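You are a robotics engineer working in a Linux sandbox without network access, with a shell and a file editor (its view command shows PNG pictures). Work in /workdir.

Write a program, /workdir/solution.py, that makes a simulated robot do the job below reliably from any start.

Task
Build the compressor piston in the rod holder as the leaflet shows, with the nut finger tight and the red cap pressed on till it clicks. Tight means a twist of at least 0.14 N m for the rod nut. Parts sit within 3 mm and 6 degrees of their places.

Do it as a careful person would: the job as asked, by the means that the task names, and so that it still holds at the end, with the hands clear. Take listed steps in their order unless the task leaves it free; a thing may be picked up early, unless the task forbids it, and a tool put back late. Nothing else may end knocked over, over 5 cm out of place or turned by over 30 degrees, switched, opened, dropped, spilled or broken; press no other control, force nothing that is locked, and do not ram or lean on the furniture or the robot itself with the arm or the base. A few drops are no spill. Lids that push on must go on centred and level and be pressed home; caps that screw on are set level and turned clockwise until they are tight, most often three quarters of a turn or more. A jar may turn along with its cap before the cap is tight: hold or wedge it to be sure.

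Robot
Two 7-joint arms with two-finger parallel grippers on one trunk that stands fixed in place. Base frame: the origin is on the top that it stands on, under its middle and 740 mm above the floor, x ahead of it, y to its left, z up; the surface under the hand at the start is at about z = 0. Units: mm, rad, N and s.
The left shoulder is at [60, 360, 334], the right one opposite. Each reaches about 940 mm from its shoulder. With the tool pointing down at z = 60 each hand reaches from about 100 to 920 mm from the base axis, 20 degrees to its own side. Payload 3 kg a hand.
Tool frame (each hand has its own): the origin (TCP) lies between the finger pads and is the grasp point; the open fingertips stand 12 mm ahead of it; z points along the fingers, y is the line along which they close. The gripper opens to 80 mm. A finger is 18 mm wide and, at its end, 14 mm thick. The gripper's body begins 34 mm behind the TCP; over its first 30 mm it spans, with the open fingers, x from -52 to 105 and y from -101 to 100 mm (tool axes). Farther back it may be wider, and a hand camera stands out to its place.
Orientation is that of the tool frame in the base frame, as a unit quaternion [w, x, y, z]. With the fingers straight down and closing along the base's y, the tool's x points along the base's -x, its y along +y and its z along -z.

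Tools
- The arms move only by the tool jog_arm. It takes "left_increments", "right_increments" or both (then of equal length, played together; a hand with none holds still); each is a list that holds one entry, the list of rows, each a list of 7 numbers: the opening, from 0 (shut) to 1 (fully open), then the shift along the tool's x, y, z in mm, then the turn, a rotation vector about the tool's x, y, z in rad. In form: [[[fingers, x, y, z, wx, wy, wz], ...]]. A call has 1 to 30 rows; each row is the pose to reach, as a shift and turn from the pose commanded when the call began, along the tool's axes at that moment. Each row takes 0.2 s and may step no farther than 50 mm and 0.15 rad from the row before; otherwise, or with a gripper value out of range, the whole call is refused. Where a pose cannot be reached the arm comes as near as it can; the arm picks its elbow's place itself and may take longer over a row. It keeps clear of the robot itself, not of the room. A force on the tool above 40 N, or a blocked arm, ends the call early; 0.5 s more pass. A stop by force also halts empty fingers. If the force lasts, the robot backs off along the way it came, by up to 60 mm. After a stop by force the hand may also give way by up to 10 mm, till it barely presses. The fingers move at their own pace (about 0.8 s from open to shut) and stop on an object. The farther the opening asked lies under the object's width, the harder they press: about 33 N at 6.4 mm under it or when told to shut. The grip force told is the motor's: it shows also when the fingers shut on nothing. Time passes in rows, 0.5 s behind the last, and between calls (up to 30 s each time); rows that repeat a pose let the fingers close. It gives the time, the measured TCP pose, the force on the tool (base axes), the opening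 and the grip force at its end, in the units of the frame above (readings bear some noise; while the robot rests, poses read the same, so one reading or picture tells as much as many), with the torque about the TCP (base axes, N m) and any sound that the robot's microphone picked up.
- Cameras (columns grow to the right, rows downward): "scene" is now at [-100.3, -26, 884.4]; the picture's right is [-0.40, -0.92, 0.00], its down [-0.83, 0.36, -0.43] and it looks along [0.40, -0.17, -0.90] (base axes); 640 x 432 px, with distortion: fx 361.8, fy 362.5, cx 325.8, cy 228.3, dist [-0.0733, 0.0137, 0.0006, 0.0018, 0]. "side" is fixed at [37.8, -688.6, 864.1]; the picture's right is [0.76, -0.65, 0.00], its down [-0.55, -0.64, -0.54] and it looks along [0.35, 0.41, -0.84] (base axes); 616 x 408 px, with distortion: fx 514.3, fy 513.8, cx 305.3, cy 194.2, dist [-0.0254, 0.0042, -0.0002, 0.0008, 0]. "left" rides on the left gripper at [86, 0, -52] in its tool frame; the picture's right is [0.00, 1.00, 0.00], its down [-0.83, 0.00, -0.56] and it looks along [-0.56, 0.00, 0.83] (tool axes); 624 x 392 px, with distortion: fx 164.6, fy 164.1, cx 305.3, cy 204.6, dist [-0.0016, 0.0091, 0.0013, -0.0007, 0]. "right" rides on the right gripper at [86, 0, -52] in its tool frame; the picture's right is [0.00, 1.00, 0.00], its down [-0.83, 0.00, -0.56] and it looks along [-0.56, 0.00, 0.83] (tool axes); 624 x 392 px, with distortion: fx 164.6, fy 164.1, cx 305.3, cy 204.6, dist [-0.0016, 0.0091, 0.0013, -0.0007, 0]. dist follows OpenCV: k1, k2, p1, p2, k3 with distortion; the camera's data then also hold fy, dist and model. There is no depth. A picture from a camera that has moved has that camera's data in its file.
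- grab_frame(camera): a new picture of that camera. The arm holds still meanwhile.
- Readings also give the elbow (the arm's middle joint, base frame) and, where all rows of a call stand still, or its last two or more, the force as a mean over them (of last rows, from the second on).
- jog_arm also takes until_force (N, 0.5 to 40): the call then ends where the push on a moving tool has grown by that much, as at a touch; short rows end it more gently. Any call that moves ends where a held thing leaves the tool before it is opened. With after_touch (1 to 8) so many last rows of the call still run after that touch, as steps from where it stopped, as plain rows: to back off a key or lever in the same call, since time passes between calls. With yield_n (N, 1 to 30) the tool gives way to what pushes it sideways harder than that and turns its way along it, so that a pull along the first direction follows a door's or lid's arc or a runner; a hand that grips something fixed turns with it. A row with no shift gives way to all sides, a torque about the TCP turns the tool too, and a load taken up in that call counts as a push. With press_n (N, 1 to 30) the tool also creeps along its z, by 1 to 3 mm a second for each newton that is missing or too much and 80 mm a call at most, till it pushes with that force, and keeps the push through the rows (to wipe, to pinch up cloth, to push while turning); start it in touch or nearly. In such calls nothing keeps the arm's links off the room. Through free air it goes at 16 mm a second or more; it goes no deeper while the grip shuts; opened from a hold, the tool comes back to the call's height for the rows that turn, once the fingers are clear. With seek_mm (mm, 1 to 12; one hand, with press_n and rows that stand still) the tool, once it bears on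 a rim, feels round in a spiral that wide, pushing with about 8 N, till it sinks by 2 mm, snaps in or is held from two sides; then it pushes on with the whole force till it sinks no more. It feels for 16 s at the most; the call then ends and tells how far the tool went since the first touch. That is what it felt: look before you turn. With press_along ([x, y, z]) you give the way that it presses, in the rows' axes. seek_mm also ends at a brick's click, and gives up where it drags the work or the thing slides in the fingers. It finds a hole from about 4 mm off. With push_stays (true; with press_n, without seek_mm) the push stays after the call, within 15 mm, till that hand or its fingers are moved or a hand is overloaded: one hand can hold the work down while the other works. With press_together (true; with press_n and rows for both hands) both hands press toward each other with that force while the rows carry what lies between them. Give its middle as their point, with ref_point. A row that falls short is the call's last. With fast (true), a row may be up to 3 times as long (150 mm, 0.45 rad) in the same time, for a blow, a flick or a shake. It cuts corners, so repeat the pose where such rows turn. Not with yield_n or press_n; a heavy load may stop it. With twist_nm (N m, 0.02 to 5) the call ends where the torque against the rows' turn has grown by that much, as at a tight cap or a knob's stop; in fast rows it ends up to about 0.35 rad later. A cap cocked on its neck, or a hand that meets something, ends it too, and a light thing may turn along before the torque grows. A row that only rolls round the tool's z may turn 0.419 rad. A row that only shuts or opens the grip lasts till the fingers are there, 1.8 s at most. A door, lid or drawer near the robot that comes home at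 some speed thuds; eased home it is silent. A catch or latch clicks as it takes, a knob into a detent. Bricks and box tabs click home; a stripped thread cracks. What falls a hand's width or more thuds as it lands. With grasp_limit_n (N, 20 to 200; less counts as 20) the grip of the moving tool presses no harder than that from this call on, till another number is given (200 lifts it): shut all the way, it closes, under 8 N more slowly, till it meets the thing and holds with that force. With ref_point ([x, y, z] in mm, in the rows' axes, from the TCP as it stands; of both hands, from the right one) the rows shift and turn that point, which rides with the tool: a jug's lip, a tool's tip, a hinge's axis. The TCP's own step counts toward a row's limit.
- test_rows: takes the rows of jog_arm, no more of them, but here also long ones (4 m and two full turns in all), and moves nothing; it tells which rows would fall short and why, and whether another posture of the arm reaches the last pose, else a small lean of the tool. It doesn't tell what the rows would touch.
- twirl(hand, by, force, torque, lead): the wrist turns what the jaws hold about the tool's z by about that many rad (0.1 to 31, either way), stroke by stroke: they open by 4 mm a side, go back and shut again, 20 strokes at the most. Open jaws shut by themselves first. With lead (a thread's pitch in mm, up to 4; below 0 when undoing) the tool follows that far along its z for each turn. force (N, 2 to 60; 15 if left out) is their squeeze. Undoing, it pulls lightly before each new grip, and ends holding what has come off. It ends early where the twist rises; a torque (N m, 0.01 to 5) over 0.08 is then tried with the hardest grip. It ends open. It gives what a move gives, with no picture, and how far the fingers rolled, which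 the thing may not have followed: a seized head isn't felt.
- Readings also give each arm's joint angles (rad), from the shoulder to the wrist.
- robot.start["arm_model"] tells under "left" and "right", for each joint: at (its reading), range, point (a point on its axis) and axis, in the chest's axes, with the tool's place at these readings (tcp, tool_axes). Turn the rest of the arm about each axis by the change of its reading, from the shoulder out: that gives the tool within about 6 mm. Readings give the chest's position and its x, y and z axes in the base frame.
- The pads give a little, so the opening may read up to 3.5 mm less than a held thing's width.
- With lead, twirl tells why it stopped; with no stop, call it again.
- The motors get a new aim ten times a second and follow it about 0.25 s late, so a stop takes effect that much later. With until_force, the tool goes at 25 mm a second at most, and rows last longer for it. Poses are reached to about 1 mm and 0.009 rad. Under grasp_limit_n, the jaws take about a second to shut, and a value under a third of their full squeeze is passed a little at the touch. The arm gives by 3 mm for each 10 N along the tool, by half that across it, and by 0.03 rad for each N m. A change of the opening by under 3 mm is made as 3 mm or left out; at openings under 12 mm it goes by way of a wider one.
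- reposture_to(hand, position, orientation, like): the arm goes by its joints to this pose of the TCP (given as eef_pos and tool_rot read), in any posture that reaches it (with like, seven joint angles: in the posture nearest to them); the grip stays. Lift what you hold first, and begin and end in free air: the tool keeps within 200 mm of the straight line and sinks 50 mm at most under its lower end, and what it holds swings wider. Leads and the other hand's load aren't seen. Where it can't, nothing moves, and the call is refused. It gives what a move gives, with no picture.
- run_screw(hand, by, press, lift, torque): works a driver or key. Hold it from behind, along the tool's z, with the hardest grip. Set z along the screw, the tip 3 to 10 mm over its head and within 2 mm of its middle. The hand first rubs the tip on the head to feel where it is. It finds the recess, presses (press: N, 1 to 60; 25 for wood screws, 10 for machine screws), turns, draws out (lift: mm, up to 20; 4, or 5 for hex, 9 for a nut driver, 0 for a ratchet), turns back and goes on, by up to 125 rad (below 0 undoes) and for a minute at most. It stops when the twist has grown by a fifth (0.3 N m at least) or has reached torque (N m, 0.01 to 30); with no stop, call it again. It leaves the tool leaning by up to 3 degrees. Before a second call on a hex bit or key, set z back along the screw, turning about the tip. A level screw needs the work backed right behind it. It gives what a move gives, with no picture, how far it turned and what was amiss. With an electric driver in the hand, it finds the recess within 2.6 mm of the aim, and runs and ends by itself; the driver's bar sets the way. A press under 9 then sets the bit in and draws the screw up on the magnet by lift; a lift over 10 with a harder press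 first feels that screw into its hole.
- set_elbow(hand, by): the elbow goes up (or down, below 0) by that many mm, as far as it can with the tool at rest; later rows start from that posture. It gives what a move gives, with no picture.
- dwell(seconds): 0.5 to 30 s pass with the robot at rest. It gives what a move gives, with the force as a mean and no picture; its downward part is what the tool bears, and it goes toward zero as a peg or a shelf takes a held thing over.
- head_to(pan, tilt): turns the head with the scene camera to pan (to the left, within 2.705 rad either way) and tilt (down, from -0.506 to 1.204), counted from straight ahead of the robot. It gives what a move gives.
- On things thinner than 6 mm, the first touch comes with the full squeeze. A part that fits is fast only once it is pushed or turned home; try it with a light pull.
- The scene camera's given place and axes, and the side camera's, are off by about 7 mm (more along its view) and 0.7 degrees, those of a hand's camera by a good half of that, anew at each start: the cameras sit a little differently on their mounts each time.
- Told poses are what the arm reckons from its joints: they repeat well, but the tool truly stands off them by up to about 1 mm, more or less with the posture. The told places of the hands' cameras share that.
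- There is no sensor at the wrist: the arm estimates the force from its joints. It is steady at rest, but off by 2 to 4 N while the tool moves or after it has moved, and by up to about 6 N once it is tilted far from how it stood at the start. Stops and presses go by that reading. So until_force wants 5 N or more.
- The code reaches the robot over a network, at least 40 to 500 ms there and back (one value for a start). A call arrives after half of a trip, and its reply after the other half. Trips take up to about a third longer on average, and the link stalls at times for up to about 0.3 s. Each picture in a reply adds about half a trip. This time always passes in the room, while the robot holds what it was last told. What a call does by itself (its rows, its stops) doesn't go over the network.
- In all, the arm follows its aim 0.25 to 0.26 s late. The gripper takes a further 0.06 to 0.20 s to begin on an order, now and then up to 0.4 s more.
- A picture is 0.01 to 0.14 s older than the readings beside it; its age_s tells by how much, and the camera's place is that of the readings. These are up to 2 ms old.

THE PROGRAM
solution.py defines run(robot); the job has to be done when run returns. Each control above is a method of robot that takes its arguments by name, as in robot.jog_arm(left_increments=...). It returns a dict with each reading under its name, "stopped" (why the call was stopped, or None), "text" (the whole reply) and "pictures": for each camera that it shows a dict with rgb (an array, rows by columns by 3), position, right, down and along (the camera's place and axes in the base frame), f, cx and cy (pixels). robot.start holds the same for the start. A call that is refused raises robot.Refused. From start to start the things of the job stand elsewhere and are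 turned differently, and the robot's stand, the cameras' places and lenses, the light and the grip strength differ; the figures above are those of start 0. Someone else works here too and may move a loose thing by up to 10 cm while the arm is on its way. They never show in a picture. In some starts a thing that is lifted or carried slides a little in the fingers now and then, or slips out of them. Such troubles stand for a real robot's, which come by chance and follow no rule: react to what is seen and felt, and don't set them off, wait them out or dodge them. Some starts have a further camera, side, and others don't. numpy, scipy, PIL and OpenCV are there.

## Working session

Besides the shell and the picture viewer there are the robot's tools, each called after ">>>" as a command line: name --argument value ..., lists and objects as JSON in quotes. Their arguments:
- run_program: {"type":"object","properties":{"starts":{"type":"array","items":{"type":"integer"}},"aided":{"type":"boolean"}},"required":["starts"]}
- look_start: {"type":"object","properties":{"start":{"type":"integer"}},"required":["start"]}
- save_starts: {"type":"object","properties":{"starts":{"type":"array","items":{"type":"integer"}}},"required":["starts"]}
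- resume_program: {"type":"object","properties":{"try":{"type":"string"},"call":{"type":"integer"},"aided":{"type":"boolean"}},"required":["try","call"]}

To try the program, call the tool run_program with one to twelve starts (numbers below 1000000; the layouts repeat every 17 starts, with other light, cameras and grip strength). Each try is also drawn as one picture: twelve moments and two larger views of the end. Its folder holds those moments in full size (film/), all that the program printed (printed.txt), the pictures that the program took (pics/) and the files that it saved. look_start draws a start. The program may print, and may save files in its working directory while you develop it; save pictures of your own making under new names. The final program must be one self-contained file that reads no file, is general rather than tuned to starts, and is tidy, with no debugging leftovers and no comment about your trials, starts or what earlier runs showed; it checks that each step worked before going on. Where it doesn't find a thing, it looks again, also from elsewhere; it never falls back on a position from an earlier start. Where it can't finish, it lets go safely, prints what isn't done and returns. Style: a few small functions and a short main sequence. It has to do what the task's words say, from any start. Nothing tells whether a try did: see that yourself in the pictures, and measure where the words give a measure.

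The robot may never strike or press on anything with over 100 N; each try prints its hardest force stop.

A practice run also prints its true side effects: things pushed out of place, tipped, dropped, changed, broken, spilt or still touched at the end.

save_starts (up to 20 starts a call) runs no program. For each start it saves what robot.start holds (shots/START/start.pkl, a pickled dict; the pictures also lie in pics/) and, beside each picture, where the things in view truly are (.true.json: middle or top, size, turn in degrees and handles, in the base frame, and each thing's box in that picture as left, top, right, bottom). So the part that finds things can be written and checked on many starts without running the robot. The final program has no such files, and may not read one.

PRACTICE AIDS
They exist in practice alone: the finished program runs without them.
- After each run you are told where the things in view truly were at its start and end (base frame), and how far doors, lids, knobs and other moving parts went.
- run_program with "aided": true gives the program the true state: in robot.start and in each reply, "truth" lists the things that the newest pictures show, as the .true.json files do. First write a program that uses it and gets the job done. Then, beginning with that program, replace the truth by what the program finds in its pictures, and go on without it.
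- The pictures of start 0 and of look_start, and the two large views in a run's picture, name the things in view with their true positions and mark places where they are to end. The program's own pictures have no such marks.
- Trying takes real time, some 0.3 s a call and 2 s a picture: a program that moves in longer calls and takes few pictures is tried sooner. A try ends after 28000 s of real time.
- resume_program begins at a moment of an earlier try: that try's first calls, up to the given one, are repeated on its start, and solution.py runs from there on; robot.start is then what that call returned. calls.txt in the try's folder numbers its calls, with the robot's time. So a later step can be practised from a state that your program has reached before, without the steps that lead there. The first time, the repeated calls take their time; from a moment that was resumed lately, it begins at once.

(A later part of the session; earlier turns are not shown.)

```bash
cd /workdir; wc -l dev/s*.py; cat dev/s4_job.py
```

```text
   90 dev/s1_geom.py
  341 dev/s2_vision.py
  234 dev/s3_motion.py
  594 dev/s4_job.py
   39 dev/shim.py
   10 dev/shw.py
   10 dev/slips.py
    9 dev/surv.py
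 1327 total
# ---------------------------------------------------------------- the bench

# Parts in the leaflet's order: kind, and the foot's place along the holder and its height once it is seated.
Member = namedtuple('Member', 'kind x z')
STEPS = [Member(*step) for step in (
    ('rod', 0, 10), ('bottom plate', 0, 80), ('rider band', 0, 88), ('ring carrier', 0, 100), ('scraper ring', 0, 105),
    ('ring carrier', 0, 113.5), ('sealing ring', 0, 118.5), ('ring carrier', 0, 127), ('sealing ring', 0, 132),
    ('band carrier', 0, 140), ('rider band', 0, 145), ('dowel pin', -17, 145), ('dowel pin', 17, 145),
    ('top plate', 0, 157), ('washer', 0, 167), ('nut', 0, 171), ('cap', 0, 186))]
IN_RACK = [Member('rod', 0, 10), Member('dowel pin', 50, 10), Member('dowel pin', 80, 10), Member('washer', 112, 18)]
ROUNDS = {'rider band': (23, 28), 'scraper ring': (22, 28), 'sealing ring': (22, 28), 'nut': (5, 10), 'cap': (0, 9)}
EYE = (86, 0, -52)  # the camera in the tool frame
YAWS = np.radians(np.arange(-180, 180, 15))
Part = namedtuple('Part', 'kind where slot', defaults=(None,))


def blocks_of(shape, where):
    return [Block(*placed(np.array([p.x, 0, p.top]), where), *(
        (0, where[3], p.length / 2, p.width / 2) if p.sides == 4 else (p.length / 2,))) for p in shape if p.solid]


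def room_at(points, blocks):
    return np.min([distance_to(block, points) for block in blocks], 0)


def lowest_of(part):
    return part.where[2] - resting(part.kind, part.where, *part.where[3:])[2]


def seat_of(member, where):
    """Where a member is, in an assembly that stands at `where`."""
    return np.r_[placed(np.array([member.x, 0, member.z]), where), where[3:]]


class Bench:
    """What is known of the table: the fixtures, the loose parts and the parts already built in."""

    def __init__(self, arms, middle):
        self.near, self.far = arms  # the arm on the holder's side, and the one that helps where that cannot reach
        self.arm, self.middle, self.surveys = self.far, middle, 0
        self.fixed = [WALL, Block(580, 0, 270, 0, 0, 140, 2000)]  # till the leaflet is found, all the room it may take
        self.loose, self.built, self.visited = [], [], []
        self.stack = self.rack = self.leaflet = self.first_plan = None

    def stack_blocks(self):
        return blocks_of(assembly(self.built[:11] + self.built[13:]), self.stack)

    def blocks(self, stack=True):
        loose = [block for part in self.loose for block in blocks_of(SHAPES[part.kind], part.where)]
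        return self.fixed + loose + self.stack_blocks() * stack

    def work_with(self, arm):
        if arm is not self.arm:
            self.arm.park(self.blocks())
            arm.read(self.arm.reply)
            self.arm = arm
            if arm.holder is not None:
                self.stack = np.r_[arm.holder[:3], self.stack[3:]]

    def view(self, place, offset, z, yaw, lean):
        """A picture from a height and an offset beside a place, with about this yaw."""
        poses = [[pose_at(place[:2] + turn(2, a)[:2, :2] @ offset, z, a, lean, EYE)] for a in YAWS]
        self.arm.approach(poses, self.blocks(), 2 * wrap(YAWS - yaw) ** 2)
        return self.arm.look()

    def overview(self):
        """Pictures of the whole table, from other places each time."""
        x, y = ((340, 0), (300, 70), (380, -70))[self.surveys % 3]
        self.surveys += 1
        self.work_with(self.near)
        self.arm.opening = 0
        return [self.view((x, self.middle + y + side * 210), (0, 0), 430, 0, 0.35) for side in (1, 0, -1)]

    def calibrate(self, holder, pictures):
        """Learn from the empty holder how the working arm's camera sits on its mount, and where the holder is."""
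        views = ((-30, 0), 170, 0, 0.72), ((30, 60), 260, -1.5, 0.72), ((-30, -40), 170, 1.5, 0.72), ((-130, 0), 160, 0, 0)
        pictures = pictures + [self.view(holder, *view) for view in views]
        found = fit(pictures, SHAPES['holder'], holder, [10, 10, 0, 0.05, 0], 14, np.repeat([4, 0.01], 3))
        note('holder', found.where, found.share); note('mount', self.arm.mount * [1, 1, 1, 1e3, 1e3, 1e3])
        self.stack = self.arm.holder = found.where

    def survey(self):
        """Find holder, leaflet, rack and parts, and calibrate both hands."""
        for _ in range(3):
            pictures = self.overview()
            plan = Plan(pictures, self.middle)
            scores, (holder, rack, leaflet) = zip(
                plan.oblong('holder', 110, 60, np.arange(-np.pi, 0, 0.08)),
                plan.oblong('cream', 164, 63, np.arange(-np.pi, 0, 0.08)),
                plan.oblong('cream', 420, 30, np.arange(-2.1, -1, 0.03), open_behind=True))
            note('fixtures', np.array(scores, float), holder, rack, leaflet)
            if min(scores) > 0.4:
                break
        else:
            raise Trouble('holder, rack and leaflet were not all found')
        self.leaflet = placed(np.array([(x, y, z) for x in (-228, 228) for y, z in ((-12, 0), (85, 280), (205, 0))]), leaflet)
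        self.fixed = [WALL, Block(*placed(np.array([0, 85, 270]), leaflet), 0, leaflet[3], 215, 105, 0.46)]
        self.fixed += blocks_of(SHAPES['holder'], holder)
        ends = [np.r_[rack[:2] - 52 * heading(yaw), 0, yaw, 0] for yaw in (rack[3], rack[3] + np.pi)]
        self.loose = [Part('rod', seat_of(IN_RACK[0], end)) for end in ends]
        self.calibrate(holder, pictures)
        fits = [fit(pictures, SHAPES['rack'] + assembly(IN_RACK), end, [10, 10, 0, 0.05, 0], 5) for end in ends]
        note('rack', *[x for f in fits for x in f])
        self.rack = max(fits, key=lambda f: f.score).where
        self.fixed += blocks_of(SHAPES['rack'], self.rack)
        self.loose = [Part(slot.kind, seat_of(slot, self.rack), slot) for slot in IN_RACK]
        self.first_plan = self.list_parts(pictures)
        self.work_with(self.far)
        self.calibrate(self.stack, [self.view(self.stack, (0, side * 150), 430, 0, 0.35) for side in (-1, 1)])

    def list_parts(self, pictures):
        """List anew the parts that lie flat on the table, and give the plan that shows them."""
        self.loose = [part for part in self.loose if part.slot]
        tall = [corners_of(block) for block in self.blocks()[2:] if block.top > 30]
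        plan, wanted = Plan(pictures, self.middle, [self.leaflet, *tall]), [step.kind for step in STEPS[len(self.built):]]
        self.loose += [Part(kind, np.r_[place, 0, 0, 0]) for kind, size in ROUNDS.items() for place in plan.rounds(kind, *size)]
        faces = sorted((plate_face(pictures, place) for place in plan.rounds('grey', 9, 25)), key=lambda f: f[1])
        plain, holed = [w for holes, _, w in faces if not holes], [w for holes, _, w in faces[::-1] if holes]
        for places, first, rest in ((plain, 'bottom plate', 'ring carrier'), (holed, 'band carrier', 'top plate')):
            self.loose += [Part(first if first in wanted and not k else rest, where) for k, where in enumerate(places)]
        for p in self.loose: note('  loose', *p[:2])
        return plan

    def free_places(self):
        """Some places with room round them, clear of the holder and the near arm's base, and handy for the working arm."""
        places = np.array([(x, self.middle + y, 0) for x in range(220, 421, 20) for y in range(-320, 321, 20)])
        blocks = self.blocks() + [Block(*self.stack[:2], 1, 80), Block(*SHOULDERS[self.near.side][:2], 1, 220)]
        handy = np.abs(places - SHOULDERS[self.arm.side])[:, 1] / 20 - np.minimum(room_at(places, blocks), 60)
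        return places[np.argsort(handy)[:4]]

    def drag_out(self, part):
        """Put one fingertip on a part that cannot be gripped where it lies, and draw it out into the open."""
        middle, blocks = placed(np.array([0, 0, height_of(part.kind) / 2]), part.where), self.blocks()
        top, rim = 2 * middle[2] - lowest_of(part), 22 * (SHAPES[part.kind][0].length > 50)
        ways = np.c_[heading(YAWS[::2]).T, 0 * YAWS[::2]]
        room = sum(np.sqrt(room_at(middle + far * ways, blocks)) for far in (10, 20, 40, 60, 90))
        room -= np.linalg.norm(middle + 55 * ways - self.free_places()[0], axis=1) / 10
        routes = [[pose_at(middle + (rim + far) * way, top + up, yaw, lean, (-9 * np.sign(lean), finger, 12))
                   for far, up in ((0, 40), (0, 4), (55, 4))]
                  for way in ways[np.argsort(-room)[:3]] for yaw in YAWS for lean in (0, -0.4, 0.5, 0.8) for finger in (-47, 47)]
        for arm in (self.near, self.far):
            self.work_with(arm)
            arm.opening = 80
            with suppress(NoWay):
                _, touch, end = arm.approach(routes, blocks)
                high = arm.touch_down(touch, 2, min(top, 16))
                note('  drag', arm.side, touch, end, high)
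                arm.go(at_height(end, arm.pose[2] - 1.5), step=8)
                return

    def reluctance(self, part):
        """Parts near the holder are taken first; those by the arm's base come last."""
        return gap(part.where, self.stack) + 1000 * (gap(part.where, SHOULDERS[self.near.side]) < 200)

    def inspect(self, kind, place):
        """Look at a place from three sides; gives the part of this kind that is there, if any."""
        height, away = 130 + size_of(kind), np.angle((place - self.stack[:2]) @ [1, 1j])
        for arm in (self.near, self.far):
            self.work_with(arm)
            pictures = []
            for angle in away + np.array([1.1, -1.1, 0, 2.1, -2.1, np.pi]):
                if len(pictures) < 3:
                    with suppress(NoWay):
                        pictures.append(self.view(place + 0.45 * height * heading(angle), (0, 0), height, arm.pose[3], 0.35))
            if len(pictures) > 1:
                found = locate_stray(pictures, kind, place)
                note('  inspect', kind, place, *found)
                return Part(kind, found.where) if found.share > 0.42 else None
        return None

    def search(self, kind):
        """Look for a part where the table has changed, where such parts lie and in the rack; at fresh places first."""
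        plan = self.list_parts(self.overview())
        changes = [Part(kind, place) for place in plan.changes(self.first_plan, kind) if place[0] > 100]
        slots = [Part(slot.kind, seat_of(slot, self.rack), slot) for slot in IN_RACK]
        guesses = [part for part in changes[:4] + self.loose + slots if part.kind == kind]
        note('  search', kind, np.array([g.where[:2] for g in guesses]), len(changes))
        unlikely = self.visited + 3 * [part.where for part in self.loose if part.kind != kind]
        for guess in sorted(guesses, key=lambda part: sum(gap(part.where, place) < 10 for place in unlikely)):
            self.visited += [guess.where] * (3 if guess.slot else 1)
            part = guess if guess.slot else self.inspect(kind, guess.where[:2])
            if part:
                return part
        raise Trouble('it is nowhere to be seen')

    def claim(self, kind, afresh):
        """Strike a part of this kind off the list; it is searched for if the list has none or is in doubt."""
        listed = [part for part in self.loose if part.kind == kind and not afresh]
        part = min(listed, key=self.reluctance) if listed else self.search(kind)
        self.loose = [other for other in self.loose if gap(other.where, part.where) > 15]
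        return part


# ---------------------------------------------------------------- the job

# How a part is taken: the tool's leans, the point of the tool that comes onto the part's axis, that point's height
# over the part's foot, the fingers' opening before and their opening with the part between them.
Hold = namedtuple('Hold', 'leans point height opening width')
STEEP, GENTLE, CORNER = (0.72, 0.82, 0.9), (0.45, 0.65, 0.85), (-8, 0, 11)
MAKESHIFT = (0, 0.25, 0.5, -0.25, -0.45)  # leans for a part that is only to be moved or set upright
HOLDS = {
    'rod': Hold((0,), (0, 0, 0), 156, 44, 11.5),
    'bottom plate': Hold(STEEP[:1], CORNER, 13, 66, 45.1),
    'ring carrier': Hold(STEEP, CORNER, 8, 66, 40.8),
    'band carrier': Hold(STEEP, CORNER, 10, 66, 45.1),
    'top plate': Hold(STEEP[:2], CORNER, 3.5, 70, 53),
    'rider band': Hold(STEEP[:2], CORNER, 4, 72, 55),
    'scraper ring': Hold(STEEP[:2], CORNER, 3, 72, 55),
    'sealing ring': Hold(STEEP[:2], CORNER, 3, 72, 55),
    'dowel pin': Hold((0, -0.25), (-3.5, 0, 9), 16.5, 20, 4.9),
    'washer': Hold(GENTLE, (-7, 0, 11), 2.6, 40, 22.5),
    'nut': Hold(GENTLE, (-6, 0, 11), 4.5, 36, 19.7),
    'cap': Hold(GENTLE, (-6, 0, 11), 5, 36, 18.1),
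}
LYING = {'rod': Hold((1.6, 1.4, 1.25), (0, 0, 4), 100, 44, 11.5), 'dowel pin': Hold((1.57,), (-12, 0, 9.5), 10.6, 20, 4.9)}
KEYED = ('rod', 'band carrier', 'top plate')  # these go in two ways round only
SOLID = ('rod', 'dowel pin', 'cap')  # all others have the rod through them
ROD_TOP = 195
RIMS = {'rod': 44, 'dowel pin': 157}  # heights of the holes that these go into
SAFE_UNDER = {'rod': 25, 'dowel pin': 5.5}  # height over its seat under which a part may be let go
AHEAD = 0.025  # the dowelled plates are set this far round, since tightening the nut drags them back
THREAD_START = 182  # height of the nut's foot before it is turned
ABOVE = 225  # height of the tool from which the empty fingers clear the rod
SHIFTS = [(*(r * heading(k * 2 * np.pi / n)), 0) for r, n in ((0, 1), (1.8, 6), (3.4, 12)) for k in range(n)]
TWISTS = [(0, 0, sign * angle) for angle in np.arange(1, 9) * 0.05 for sign in (1, -1)]
# A part in the hand: its foot in the tool frame, its yaw less the tool's, and the lean at which it is level.
Held = namedtuple('Held', 'foot yaw lean')


def slant_of(part, yaw, lean):
    """The lean at which a part would be level, once it is taken with this yaw and lean."""
    pitch = np.arctan2(np.sin(part.where[4]) * np.cos(part.where[3] - yaw), np.cos(part.where[4]))
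    return wrap(lean - pitch - 0.8, 2 * np.pi if part.kind in ONE_WAY_UP else np.pi) + 0.8


def makeshift(part):
    """A hold for a part that cannot be taken in a way that suits its seat."""
    if not part.where[4]:
        return HOLDS[part.kind]._replace(leans=MAKESHIFT)
    base = SHAPES[part.kind][0]
    depth, height = min(base.length / 2, 7), LYING[part.kind].height if part.kind in LYING else base.top / 2
    return Hold(MAKESHIFT, (depth - 9, 0, 12 - depth), height, base.length + 20, None)


def over_table(pose):
    """The same pose, raised if need be so that the fingertips clear the table."""
    return at_height(pose, max(pose[2], 1 + 12 * np.cos(pose[4]) + 9 * abs(np.sin(pose[4]))))


class Errand:
    """One part's way from the table to its seat."""

    def __init__(self, bench, step):
        self.bench, self.step, self.kind, self.hold = bench, step, step.kind, HOLDS[step.kind]
        self.held = None  # how the part sits in the fingers
< truncated lines 266-314 >
...) if part.where[4] else HOLDS[self.kind]
        if hold:
            low_on_rod = 10 < self.step.z < 100  # there the camera would meet the rod at steeper slants
            slants = hold.leans[:1] if low_on_rod else hold.leans
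            yaws = part.where[3] + np.array([0, np.pi]) if part.where[4] else yaws
            off_flats = np.abs(wrap(yaws - part.where[3] - np.pi / 2, np.pi / 3)) * (self.kind == 'nut')
            ways = [(yaw, slant - slant_of(part, yaw, 0), k / 2 + 5 * off) for yaw, off in zip(yaws, off_flats)
                    for k, slant in enumerate(slants)]
            ways = [way for way in ways if -0.47 < way[1] < 0.92]
            yield from ((arm, hold, ways) for arm in (near, far) if ways and (arm is near or self.kind != 'rod'))
        if not part.slot and self.high is None:
            skews = np.abs(np.sin(YAWS) * np.sin(part.where[4]))
            ways = [(yaw, lean, abs(lean) + 3 * skew + 4 * max(abs(slant_of(part, yaw, lean) - 0.2), 0.65))
                    for yaw, skew in zip(part.where[3] + YAWS, skews) for lean in MAKESHIFT if skew < 0.55]
            yield from ((arm, makeshift(part), ways) for arm in (far, near))

    def reach_for(self, part, yaws):
        """Bring a hand over the part in the best way that is open, and give its yaw and lean."""
        for arm, self.hold, ways in self.options(part, yaws):
            self.bench.work_with(arm)
            arm.opening, drawbacks = self.hold.opening, np.array(ways)[:, 2]
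            with suppress(NoWay):
                routes = [self.way_down(part, yaw, lean) for yaw, lean, _ in ways]
                return arm.approach(routes, self.bench.blocks(stack=self.high is None), drawbacks - drawbacks.min())[0, 3:]
        if not part.slot and self.high is None:
            self.bench.drag_out(part)
        raise Trouble('neither hand could take it where it lay')

    def pick(self):
        """Take the part up; if it is level, look at it again on the way down."""
        if self.high is None:
            afresh, self.claimed = self.claimed, True
            part, yaws = self.bench.claim(self.kind, afresh), YAWS
        else:
            part, yaws = Part(self.kind, self.seat() + [0, 0, self.high, 0, 0]), self.yaws_at_stack()
        yaw, lean = self.reach_for(part, yaws)
        part = self.spot(part, 10, 14)
        if self.kind == 'nut' and abs(wrap(yaw - part.where[3] - np.pi / 2, np.pi / 3)) > 0.15:
            yaw, lean = self.reach_for(part, yaws)
        arm, (over, grasp) = self.arm, self.way_down(part, yaw, lean)
        note('  grasp', arm.side, self.hold, np.array([yaw, lean, slant_of(part, yaw, lean)]))
        arm.go(over)
        if arm.touch_down(grasp, 3, 0.5, 10) > 3:
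            arm.bumps.append(arm.pose)
            raise Trouble('the hand met something on its way down')
        part = self.spot(part, 3, 5)
        over, grasp = self.way_down(part, yaw, lean)
        arm.go(at_height(grasp, max(grasp[2], arm.pose[2])))
        arm.grip(0)
        note('  width', arm.width)
        self.check_grip()
        slant, middle = slant_of(part, yaw, lean), placed(np.array([0, 0, self.hold.height]), part.where)
        foot = (middle - grasp[:3]) @ attitude(yaw, lean) + attitude(0, slant).T @ [0, 0, -self.hold.height]
        self.held, self.high = Held(foot * [1, 0, 1], part.where[3] - yaw, slant), None
        if self.kind in LYING and self.hold.width is None:
            self.held = Held(np.zeros(3), 0, lean)
        arm.go(over, step=10)

    def has_grip(self):
        return abs(self.arm.width - self.hold.width) < 2 if self.hold.width else 3 < self.arm.width < self.hold.opening - 12

    def check_grip(self):
        if not self.has_grip():
            raise Trouble('it is not between the fingers')

    def move_aside(self):
        """Put the part on a free place, as nearly upright as the hand can turn it; to flip a plate, the hand lies level."""
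        arm, bench, held = self.arm, self.bench, self.held
        flip = held.lean > 2.4 and self.kind != 'cap'
        lean = 1.5 if flip else np.clip(held.lean, -0.45, 0.85)
        poses = [over_table(pose_at(place, 56 * flip, yaw, lean, held.foot)) for place in bench.free_places() for yaw in YAWS]
        _, down = arm.approach([[pose + [0, 0, 45, 0, 0], pose] for pose in poses], bench.blocks())
        arm.touch_down(down, 12, 2)
        arm.rise(arm.pose[2] + 1.5)
        if self.hold.width:
            self.leave_as(Part(self.kind, np.r_[(down[:3] + attitude(*down[3:]) @ held.foot)[:2], 0, down[3] + held.yaw, 0]))
        self.let_go()

    def leave_as(self, part):
        self.bench.loose.append(part)
        self.claimed = False

    def stow(self):
        """Stand the rod back in the rack, where it can be taken by its top."""
        seat, held = seat_of(IN_RACK[0], self.bench.rack), self.held
        routes = [[pose_at(seat, z, yaw, held.lean, held.foot) for z in (70, 47, 18)] for yaw in YAWS]
        _, over, inside = self.arm.approach(routes, self.bench.blocks())
        self.arm.go(over, step=15)
        shifts = [(along, across) for across in (0, 2.5, -2.5) for along in (0, 3, -3, 6, -6, 9, -9)]
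        if self.feel_in([inside + np.r_[turn(2, inside[3])[:2, :2] @ shift, 0, 0, 0] for shift in shifts]) > 5.5:
            raise Trouble('it does not go back into the rack')
        self.leave_as(Part('rod', seat, IN_RACK[0]))
        self.let_go()

    def gauge(self):
        """Feel on the holder's top how far the rod hangs out of the fingers."""
        arm = self.arm
        slide = arm.touch_down(at_height(arm.pose, RIMS['rod'] + self.held.foot[2]), 7, 7)
        note('  gauge', slide)
        self.held = self.held._replace(foot=self.held.foot + [0, 0, max(slide, -1)])
        arm.rise(arm.pose[2] + 20)

    def aim(self):
        """See how the part now sits in the fingers or, for a pin, where its hole is."""
        arm, bench, picture, lean = self.arm, self.bench, self.arm.look(), self.arm.pose[4]
        self.check_grip()
        if self.kind == 'dowel pin':
            hole = [disc(RIMS[self.kind], RIMS[self.kind], 6.8, self.step.x)]
            found = fit([picture], hole, np.r_[arm.holder[:3], bench.stack[3:]], [1, 1, 0, 0.3, 0], 10)
            note('  goal', found.where - arm.holder, found.share)
            bench.stack = found.where
            return
        guess = np.r_[attitude(0, lean) @ self.held.foot, self.held.yaw, 0]
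        spread = [2, 0.5, 3, 0.1 * (self.kind in SYMMETRY), 0]
        found = fit([picture.seen_from(np.r_[arm.position, arm.pose[3:]])], SHAPES[self.kind], guess, spread, 4)
        note('  held', found.where - guess, found.share)
        if found.share > 0.25:
            foot = np.r_[found.where[:2], min(guess[2], found.where[2] + 2)]
            self.held = Held(attitude(0, lean).T @ foot, found.where[3], self.held.lean)

    def way_to_seat(self, yaw):
        """The poses well over the rim that the part has to pass, just over that rim, and on the seat."""
        goal, rim = self.seat(), RIMS.get(self.kind, ROD_TOP)
        heights = 85 if self.kind == 'rod' else ROD_TOP + 20, rim + 7, THREAD_START if self.kind == 'nut' else goal[2]
        return [pose_at(goal, z, yaw, self.held.lean, self.held.foot) for z in heights]

    def feel_in(self, poses):
        """Lower the part onto each of these poses in turn, till it goes down into one; tell how high it stayed."""
        arm = self.arm
        arm.read(arm.reply)
        for pose in poses:
            high = arm.touch_down(pose, arm.pose[2] - pose[2], 6)
            note('  lower', pose - poses[0], arm.position - pose[:3], arm.reply['stopped'])
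            self.check_grip()
            if high < 5.5:
                break
            arm.rise(arm.pose[2] + 3)
        return high

    def spin_in(self, yaw):
        """Turn the rod under a light push till its flats find the pocket; tell how high it stayed."""
        arm = self.arm
        roomy = np.sign(2 * arm.joints[6] - LOWEST[6] - HIGHEST[6]) * SIGNS[arm.side][6]
        for twist in roomy * np.arange(-0.15, np.pi, 0.15):
            seat = self.way_to_seat(yaw + twist)[-1]
            arm.move(*np.linspace(arm.pose, at_height(seat, arm.pose[2]), 6)[1:], press_n=6)
            arm.read(arm.reply)
            note('  spin', twist, arm.position - seat[:3])
            if arm.position[2] < seat[2] + 28:
                break
        return self.feel_in([seat])

    def lower(self, yaw):
        """Lower the part till it bears; where it catches, lift it a little and try close by."""
        self.offered = True
        self.arm.go(*self.way_to_seat(yaw)[:2], step=15)
        tries = SHIFTS[:7] + TWISTS * (self.kind == 'top plate') + SHIFTS[7:] * (self.kind != 'rod')
        high = self.feel_in([self.way_to_seat(yaw + twist)[-1] + [x, y, 0, 0, 0] for x, y, twist in tries])
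        if self.kind == 'rod' and high > SAFE_UNDER['rod']:
            high = self.spin_in(yaw)
        if high > SAFE_UNDER.get(self.kind, max(178 - self.step.z, 5.5)):
            raise Trouble('it does not go down onto its seat')

    def place(self):
        """Bring the part over its seat, put it down and let go."""
        arm, bench, keyed = self.arm, self.bench, self.kind in KEYED
        yaws = bench.stack[3] - self.held.yaw + np.array([0, np.pi]) if keyed else self.yaws_at_stack(self.found_lying)
        aside = 70 if self.found_lying else {'rod': 19, 'dowel pin': 35}.get(self.kind, 70)
        routes = [[back_off(way[self.found_lying], aside), *way] for way in map(self.way_to_seat, yaws)]
        yaw = arm.approach(routes, bench.blocks(stack=False))[0, 3]
        if self.kind == 'rod':
            self.gauge()
        self.aim()
        if keyed:
            yaw += wrap(bench.stack[3] + AHEAD * (self.kind == 'band carrier') - self.held.yaw - yaw, np.pi)
        self.lower(yaw)
        if self.kind == 'cap':
            arm.move(arm.pose - [0, 0, 10, 0, 0], step=2, until_force=18)
        if self.kind == 'top plate':
            error = wrap(arm.holder[3] + AHEAD - self.held.yaw - arm.pose[3], np.pi)
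            note('  align', error)
            arm.go(at_height(self.way_to_seat(arm.pose[3] + error)[-1], arm.pose[2]))
            bench.stack = arm.holder
        self.let_go()

    def let_go(self):
        self.held = None
        self.arm.grip(self.hold.opening)
        self.arm.leave()

    def tighten(self):
        """Take the nut from above and turn it down its thread till the twist rises."""
        arm, z = self.arm, THREAD_START if self.high is None else self.step.z + self.high
        arm.opening = self.hold.opening
        routes = [[pose_at(self.seat(), height, yaw) for height in (ABOVE, z + 15)] for yaw in YAWS]
        arm.go(arm.approach(routes, self.bench.blocks(stack=False))[-1], step=6, until_force=10)
        for _ in range(3):
            angle = np.clip((arm.position[2] - self.step.z - 12.5) * 2 * np.pi / 1.75, 3, 20)
            arm.read(arm.robot.twirl(hand=arm.side, by=float(angle), lead=1.75, torque=0.25))
            note('  twirl', arm.position, arm.reply['stopped'])
            if arm.reply['stopped']:
                break
        self.tight = 'twist' in (arm.reply['stopped'] or '')
        self.let_go()

    def deliver(self):
        """Bring the part onto its seat or, if it lies awkwardly, to where it can be taken properly."""
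        if self.kind != 'nut' or self.high is None:
            if not self.held:
                self.pick()
            if self.hold.leans is MAKESHIFT:
                return self.move_aside()
            if self.kind == 'rod' and self.found_lying:
                return self.stow()
            self.place()
        if self.kind == 'nut':
            self.tighten()

    def recover(self, trouble):
        """After a mishap, keep hold of the part only if it is still between the fingers and can be brought on."""
        if self.held:
            self.arm.grip(0)
        if not self.held or not self.has_grip():
            self.let_go()
        elif isinstance(trouble, NoWay):
            self.move_aside()

    def is_seated(self):
        """Press on the part's top with the fingertips, and feel whether it is there and all the way down."""
        arm, hold, slanted = self.arm, HOLDS[self.kind], self.kind not in LYING
        if self.held or not self.offered:
            return False
        top, tip = self.step.z + height_of(self.kind), (-9 if slanted else hold.point[0], 0, 12)
        touches = [pose_at(self.seat(), top, yaw, 0.72 * slanted, tip) for yaw in self.yaws_at_stack()]
        arm.opening = 0 if self.kind in SOLID else max(hold.width - 6, 15)
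        touch = arm.approach([[at_height(t, CARRY), t] for t in touches], self.bench.blocks(stack=False))[-1]
        high = arm.touch_down(touch, 6, 9, 25 if self.kind == 'cap' else 8)
        note('  pat', high, arm.reply['stopped'], arm.sounds)
        arm.leave()
        self.offered = high > -2.5
        self.high = high if self.offered else None
        return self.offered and high < 1.8 and (self.tight or self.kind != 'nut')


def build_in(bench, step):
    """Get one part onto its seat, going on from wherever a mishap leaves it."""
    errand = Errand(bench, step)
    note('STEP', *step)
    for _ in range(10):
        try:
            if errand.is_seated():
                return bench.built.append(step)
            errand.deliver()
        except Trouble as trouble:
            print(f'{step.kind}: {trouble}')
            note('TROUBLE', trouble)
            with suppress(Trouble):
                errand.recover(trouble)
    if errand.held:
        errand.move_aside()
    raise Trouble(f'the {step.kind} could not be seated')


def find_holder(robot, arms):
    """The holder's rough place from the head's camera; if it does not show, with the arms aside and the head turned."""
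    picture = robot.start['pictures']['scene']
    for pan in (0.4, -0.4, 0.0, None):
        score, where = Plan([Picture(picture, np.zeros(6))], 0).oblong('holder', 110, 60, np.radians([-120, -90, -60, 0]))
        if score > 0.4:
            return where
        if pan is None:
            raise Trouble('the rod holder is nowhere to be seen')
        for arm in arms:
            arm.park([WALL])
        robot.head_to(pan=pan, tilt=1.12)
        picture = robot.grab_frame(camera='scene')['pictures']['scene']


def run(robot):
    steps, arms = list(STEPS), [Arm(robot, 'right'), Arm(robot, 'left')]
    try:
        middle = find_holder(robot, arms)[1]
        bench = Bench(arms if middle < 0 else arms[::-1], middle)
        bench.survey()
        while steps:
            build_in(bench, steps[0])
            steps.pop(0)
        bench.arm.rise(330)
        print('The piston is built' + ('.' if 'snap' in bench.arm.sounds else ', but the cap was not heard to click.'))
    except Trouble as trouble:
        print(f'Stopped: {trouble}. Not built in: {", ".join(step.kind for step in steps) or "nothing"}.')
```

```bash
cd /workdir; cat dev/s3_motion.py
```

```text
# ---------------------------------------------------------------- the arm

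SHOULDERS = {'left': np.array([60.0, 360, 334]), 'right': np.array([60.0, -360, 334])}
SIGNS = {'left': np.array([-1, 1, -1, 1, -1, 1, -1]), 'right': np.ones(7)}
LINKS = np.array([(0, 0, 0), (0, 0, 0), (0, 0, 316), (82.5, 0, 0), (-82.5, 0, 384), (0, 0, 0), (-88, 0, 207)])
LOWEST = np.array([-2.862, -1.727, -2.862, 0.45, -2.862, -0.575, -3.647])
HIGHEST = np.array([2.862, 1.727, 2.862, 3.036, 2.862, 3.124, 2.076])
HOME = np.array([0.2, -0.35, 0, 2.2, 0, 1.3, -0.2])
BALLS = np.array(  # the right arm as spheres: link, x, y, z, radius; the left one is its mirror image
    [(0, 0, 0, -290, 80), (0, 0, 0, -200, 65), (0, 0, -20, -130, 60), (0, 0, -60, -60, 58), (0, 0, -65, 0, 62),
     (1, 0, 65, 0, 62), (1, 0, 55, 70, 58), (1, 0, 0, 140, 60), (2, 0, 0, -100, 60), (2, 40, 35, -45, 58),
     (2, 82.5, 55, 0, 58), (3, 0, -55, 0, 58), (3, -45, -35, 50, 58), (3, -82.5, 0, 110, 60), (4, 0, 0, -220, 60),
     (4, 0, 45, -160, 45), (4, 0, 80, -110, 36), (4, 0, 85, -60, 36), (4, 0, 75, 0, 54), (5, 0, 0, 0, 54),
     (5, -45, 0, 0, 50), (5, -88, 0, -35, 48), (5, -88, 0, 25, 47), (6, 0, 0, -140, 46), (6, -42, -42, -140, 30),
     (6, -42, 42, -140, 30), (6, 0, 0, -105, 34), (6, -40, 0, -66, 21), (6, 92, 0, -64, 21)]
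    + [(6, x, y, z, r) for y in range(-81, 82, 27) for x, z, r in ((0, -56, 26), (-14, -92, 24), (14, -92, 24))])
MAST = np.c_[np.linspace((10, 0, 0), (-100, 0, 885), 12), np.full(12, 60)]
WALL = Block(1000, 0, 450, 0, 0, 300, 2000)
CARRY = 255  # height of the tool from which a held part clears the rod


def frames(side, joints):
    """Origin and axes of each link; the last is the tool."""
    joints = joints * SIGNS[side]
    origin, axes, found = SHOULDERS[side], np.eye(3), []
    for k, link in enumerate(LINKS):
        origin = origin + axes @ link
        axes = axes @ turn(1 if k % 2 else 2, joints[..., k])
        found.append((origin, axes))
    return found


def spheres(side, joints, balls):
    links, mirror = frames(side, joints), [1, SIGNS[side][0], 1]
    return np.stack([links[int(b[0])][0] + links[int(b[0])][1] @ (b[1:4] * mirror) for b in balls], -2)


def follow(side, joints, paths):
    """The joint angles with which the arm follows each path, and by how much it falls short."""
    joints, trail, short = np.tile(joints, (len(paths), 1)), [], 0
    for poses in np.swapaxes(paths, 0, 1):
        for _ in range(2):
            links = frames(side, joints)
            tool, axes = links[-1]
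            twist = Rotation.from_matrix(attitude(poses[:, 3], poses[:, 4]) @ axes.transpose(0, 2, 1)).as_rotvec()
            error = np.c_[(poses[:, :3] - tool) / 300, twist]
            pivots = [a[:, :, 1 if k % 2 else 2] * SIGNS[side][k] for k, (_, a) in enumerate(links)]
            jacobian = np.stack([np.c_[np.cross(a, tool - o) / 300, a] for a, (o, _) in zip(pivots, links)], -1)
            weights = np.linalg.solve(jacobian @ jacobian.transpose(0, 2, 1) + 1e-4 * np.eye(6), error[..., None])
            joints = joints + np.clip((weights * jacobian).sum(1), -0.5, 0.5)
        trail.append(joints)
        short = np.maximum(short, np.linalg.norm(error, axis=1))
    return np.stack(trail, 1), short


class Arm:
    def __init__(self, robot, side):
        self.robot, self.side, self.opening, self.pose = robot, side, 80.0, np.zeros(5)
        self.other, self.way_in, self.bumps, self.sounds = 'left' if side == 'right' else 'right', None, [], ''
        self.mount, self.holder = np.zeros(6), None  # its camera's true seat, and the holder's place by its reckoning
        self.read(robot.start)

    def read(self, reply, trust=1.0):
        """Take in a reply, and draw the pose believed to be commanded toward the measured one."""
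        self.reply = reply
        self.position = np.array(reply[self.side + '_eef_pos'])
        self.axes = Rotation.from_quat(np.roll(reply[self.side + '_tool_rot'], -1)).as_matrix()
        self.joints = np.array(reply[self.side + '_joint angles'])
        self.width = reply[self.side + '_gripper_width']
        self.sounds += reply.get('heard') or ''
        if trust < 1:
            place, axes = self.pose[:3], attitude(*self.pose[3:])
            twist = Rotation.from_matrix(self.axes @ axes.T).as_rotvec()
            self.aim = place + trust * (self.position - place), Rotation.from_rotvec(trust * twist).as_matrix() @ axes
        else:
            yaw = self.pose[3] + wrap(np.arctan2(-self.axes[0, 1], self.axes[1, 1]) - self.pose[3])
            lean = np.arctan2(-self.axes[:2, 2] @ heading(yaw), -self.axes[2, 2])
            self.pose, self.aim = np.r_[self.position, yaw, lean], (self.position, self.axes)

    def look(self):
        picture = Picture(self.robot.grab_frame(camera=self.side)['pictures'][self.side], self.mount)
        rows, columns = np.ogrid[:len(picture.clear), :picture.clear.shape[1]]
        rows, columns = rows - picture.data['cy'], columns - picture.data['cx']
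        picture.clear[(rows > 50) & (np.abs(columns) < 0.6 * rows)] = 0  # the fingers, when they are shut
        return picture

    def path(self, corners, step, swing):
        """Poses from corner to corner, on arcs round the shoulder; works on many routes at once."""
        corners, shoulder = np.array(corners, float), SHOULDERS[self.side][:2]
        x, y = np.moveaxis(corners[..., :2] - shoulder, -1, 0)
        corners[..., 0], corners[..., 1] = np.hypot(x, y), np.unwrap(np.arctan2(y, x))
        legs = []
        for a, b in zip(np.moveaxis(corners, -2, 0), np.moveaxis(corners, -2, 0)[1:]):
            change = np.moveaxis(b - a, -1, 0)
            length = np.linalg.norm([change[0], change[1] * np.maximum(a, b)[..., 0], change[2]], axis=0)
            count = int(max(length.max() / step, np.hypot(*change[3:]).max() / swing)) + 1
            legs.append(np.linspace(a, b, count + 1, axis=-2)[..., 1:, :])
        poses = np.concatenate(legs, -2)
        poses[..., :2] = shoulder + poses[..., :1] * np.moveaxis(heading(poses[..., 1]), 0, -1)
        return poses

    def rows(self, poses):
        place, axes = self.aim
        turns = Rotation.from_matrix(axes.T @ attitude(poses[:, 3], poses[:, 4])).as_rotvec()
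        rows = np.c_[np.full(len(poses), self.opening / 80), (poses[:, :3] - place) @ axes, turns]
        return {self.side + '_increments': [rows.tolist()]}

    def move(self, *corners, step=40, **options):
        """Go through these poses; tell why the arm stopped before the last, or None."""
        poses = self.path([self.pose, *corners], step, 0.125)
        poses = np.r_[poses, poses[-1:]]
        for part in np.array_split(poses, len(poses) // 24 + 1):
            reply = self.robot.jog_arm(**self.rows(part), **options)
            self.pose = part[-1]
            short = np.linalg.norm(reply[self.side + '_eef_pos'] - self.pose[:3]) > 8
            if reply['stopped'] or short:
                self.read(reply)
                return reply['stopped'] or 'it fell short'
            self.read(reply, 0.3)
        return None

    def go(self, *corners, watch=False, **options):
        """Go through these poses or fail; with `watch`, later routes shun the pose at which the arm meets something."""
        stop = self.move(*corners, **options)
        if stop and watch and 'left the tool' not in stop:
            self.bumps.append(self.pose)
        if stop:
            raise Trouble('the arm stopped: ' + stop)

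    def grip(self, opening):
        self.opening = opening
        self.move(self.pose)

    def rise(self, z=CARRY, step=40):
        if self.pose[2] < z - 1:
            self.go(at_height(self.pose, z), step=step)

    def touch_down(self, pose, near, depth, force=8):
        """Go down through a pose till the tool bears, slowest from `near` over it; tell how high over it that was."""
        heights = np.r_[near:near - 14:-1, near - 14:-depth:-2.5]
        self.move(*(pose + [0, 0, z, 0, 0] for z in heights[heights > -depth]), step=6, until_force=force)
        return self.position[2] - pose[2]

    def strain(self, routes, blocks):
        """How near each route comes to the joints' limits, the robot and the room; infinite if it is barred."""
        paths = self.path(routes, 70, 0.25)
        joints, short = follow(self.side, self.joints, paths)
        slack = np.minimum(joints - LOWEST, HIGHEST - joints).min(-1)
        cost = np.full(len(routes), np.inf)
        bumps = np.zeros(len(routes))
        for bump in self.bumps:
            apart = np.concatenate([paths[..., :3] - bump[:3], wrap(paths[..., 3:] - bump[3:]) * [80, 300]], -1)
            bumps += np.linalg.norm(apart, axis=-1).min(1) < 45
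        able = (short < 0.08) & (slack.min(1) > 0.02) & (bumps < 2)
        if not able.any():
            return cost
        joints, slack = joints[able], slack[able]
        fingers = [(6, x, side * (self.opening / 2 + 7), z, 8) for side in (-1, 1) for x in (-4, 4) for z in (6, -15)]
        balls = np.r_[BALLS, fingers]
        centres, radii = spheres(self.side, joints, balls), balls[:, 4]
        padded = radii + 8 * (balls[:, 0] < 6)  # the arm's links are less well known than the hand
        room = np.min([(distance_to(block, centres[:, :, 8:]) - padded[8:]).min((1, 2)) for block in blocks], 0)
        others = np.c_[spheres(self.other, np.array(self.reply[self.other + '_joint angles']), BALLS), BALLS[:, 4]]
        fixed = np.r_[MAST, others[:12]]
        gaps = [(np.linalg.norm(centres[:, :, 8:] - b[:3], axis=-1) - radii[8:] - b[3]).min((1, 2)) for b in fixed]
        gaps += [(np.linalg.norm(centres[:, :, 18:] - centres[:, :, k:k + 1], axis=-1) - radii[18:] - radii[k]).min((1, 2))
                 for k in range(8)]
        robot = np.min(gaps + [centres[:, :, 8:21, 2].min((1, 2)) - 100], 0)
        least = slack.min(1)
        lack = np.maximum(0, [2 - room / 12, 1 - robot / 50, 1 - least / 0.4, 1.5 - least / 0.05, 1 - slack[:, -1] / 0.7])
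        travel = np.abs(np.diff(joints, axis=1)).sum((1, 2)) + 2 * np.abs(joints[:, -1, 2])
        cost[able] = np.where((room > 3) & (robot > 10), (lack ** 2).sum(0) + 0.03 * travel + 2 * bumps[able], np.inf)
        return cost

    def reaches(self, route):
        poses = self.path(route, 70, 0.25)
        poses = poses[np.unique(np.linspace(0, len(poses) - 1, 30).round().astype(int))]
        return 'every row is in reach' in self.robot.test_rows(**self.rows(poses))['text']

    def go_home(self):
        """Unwind the arm, high over the table."""
        outward = self.pose[:2] - SHOULDERS[self.side][:2]
        inward = outward * min(0, 560 / np.linalg.norm(outward) - 1)
        self.move(at_height(self.pose, max(self.pose[2], 400)) + np.r_[inward, 0, 0, 0])
        place, axes = frames(self.side, HOME)[-1]
        orientation = np.roll(Rotation.from_matrix(axes).as_quat(), 1)
        with suppress(self.robot.Refused):
            self.read(self.robot.reposture_to(hand=self.side, position=place.tolist(), orientation=orientation.tolist(),
                                              like=HOME.tolist()))

    def choose(self, routes, blocks, penalties=0.0, limit=np.inf):
        """The best of these routes from where the tool is; None if all are barred."""
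        routes = np.array([[self.pose, *route] for route in routes])
        cost = self.strain(routes, blocks) + penalties
        return next((routes[k, 1:] for k in np.argsort(cost)[:6] if cost[k] < limit and self.reaches(routes[k])), None)

    def crossings(self, route):
        """The ways over the table to a route's start: turning left or right; low, high, or coming in from outside."""
        swing = wrap(route[0, 3] - self.pose[3])
        outward = route[0, :2] - SHOULDERS[self.side][:2]
        for way in (swing, swing - np.copysign(2 * np.pi, swing)):
            goals = route + [0, 0, 0, self.pose[3] + way - route[0, 3], 0]
            for z, out in ((CARRY, 0), (CARRY + 100, 0), (CARRY, 140)):
                ends = np.array([self.pose, goals[0] + np.r_[outward * out / np.linalg.norm(outward), 0, 0, 0]])
                yield [*at_height(ends, np.maximum(ends[:, 2], z)), *goals]

    def leave(self):
        """Go up to the carrying height, the way that the tool came down."""
        way_in, self.way_in = self.way_in, None
        if way_in is not None and self.pose[2] < 95:
            self.go(at_height(self.pose, max(self.pose[2], way_in[2, 2])), np.r_[way_in[1, :3], self.pose[3:]])
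        self.rise()

    def approach(self, choices, blocks, penalties=0.0):
        """Cross over to the first pose of the best of these routes, and return that route."""
        self.leave()
        penalties = np.repeat(penalties + np.zeros(len(choices)), 6)
        for limit in (3, np.inf):
            route = self.choose([way for c in np.array(choices) for way in self.crossings(c)], blocks, penalties, limit)
            if route is not None:
                self.way_in = route
                self.go(*route[:3], watch=True)
                return route[2:]
            if limit < np.inf:
                self.go_home()
        raise NoWay('the hand finds no way there')

    def park(self, blocks):
        """Swing out of the way of the other arm."""
        shoulder = SHOULDERS[self.side][:2]
        outward = np.sign(shoulder[1])
        self.approach([[pose_at(shoulder + 440 * heading(outward), 430, outward * yaw)] for yaw in (0, 0.8, 1.6)], blocks)
```

```bash
cd /workdir; sed -n 225,300p dev/s4_job.py
```

```text
TWISTS = [(0, 0, sign * angle) for angle in np.arange(1, 9) * 0.05 for sign in (1, -1)]
# A part in the hand: its foot in the tool frame, its yaw less the tool's, and the lean at which it is level.
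Held = namedtuple('Held', 'foot yaw lean')


def slant_of(part, yaw, lean):
    """The lean at which a part would be level, once it is taken with this yaw and lean."""
    pitch = np.arctan2(np.sin(part.where[4]) * np.cos(part.where[3] - yaw), np.cos(part.where[4]))
    return wrap(lean - pitch - 0.8, 2 * np.pi if part.kind in ONE_WAY_UP else np.pi) + 0.8


def makeshift(part):
    """A hold for a part that cannot be taken in a way that suits its seat."""
    if not part.where[4]:
        return HOLDS[part.kind]._replace(leans=MAKESHIFT)
    base = SHAPES[part.kind][0]
    depth, height = min(base.length / 2, 7), LYING[part.kind].height if part.kind in LYING else base.top / 2
    return Hold(MAKESHIFT, (depth - 9, 0, 12 - depth), height, base.length + 20, None)


def over_table(pose):
    """The same pose, raised if need be so that the fingertips clear the table."""
    return at_height(pose, max(pose[2], 1 + 12 * np.cos(pose[4]) + 9 * abs(np.sin(pose[4]))))


class Errand:
    """One part's way from the table to its seat."""

    def __init__(self, bench, step):
        self.bench, self.step, self.kind, self.hold = bench, step, step.kind, HOLDS[step.kind]
        self.held = None  # how the part sits in the fingers
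        self.high = None  # how far over its seat it rests, if it is on the stack
        self.claimed = self.offered = self.tight = False  # struck off the list, brought over its seat, screwed home

    @property
    def arm(self):
        return self.bench.arm

    @property
    def found_lying(self):
        return self.hold is LYING.get(self.kind)

    def seat(self):
        """Only a pin's seat is taken from where the stack was last seen; all other parts are centred on the holder."""
        return seat_of(self.step, self.bench.stack if self.step.x else self.arm.holder)

    def yaws_at_stack(self, sideways=False):
        """Only a pin is so near the rod that the hand has to come from one side."""
        if self.kind != 'dowel pin':
            return YAWS
        inward = self.bench.stack[3] + np.pi * (self.step.x > 0)
        return inward + (np.pi + np.linspace(-0.8, 0.8, 7) if sideways else np.array([0, -0.25, 0.25]))

    def spot(self, part, span, tolerance):
        """Measure a level part, or the rack that it stands in, from where the camera is."""
        bench = self.bench
        if part.where[4]:
            return part
        if part.slot:
            found = fit([self.arm.look()], SHAPES['rack'] + assembly([part.slot]), bench.rack, [3, 3, 0, 0.03, 0], 4)
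            bench.rack = found.where
            found = found._replace(where=seat_of(part.slot, bench.rack))
        else:
            found = locate([self.arm.look()], self.kind, part.where, span)
        note('  spot', self.kind, found.where, found.share, gap(found.where, part.where))
        if found.share < 0.25 or gap(found.where, part.where) > tolerance:
            raise Trouble('it is not where it was')
        return part._replace(where=found.where)

    def way_down(self, part, yaw, lean):
        hold = self.hold
        middle = placed(np.array([0, 0, hold.height]), part.where)
        point = np.multiply(hold.point, [min(lean / 0.45, 1) if hold.leans is MAKESHIFT else 1, 1, 1])
        grasp = over_table(pose_at(middle, middle[2], yaw, lean, point))
        return [at_height(grasp, grasp[2] + 42 if self.high is None else ABOVE), grasp]
```

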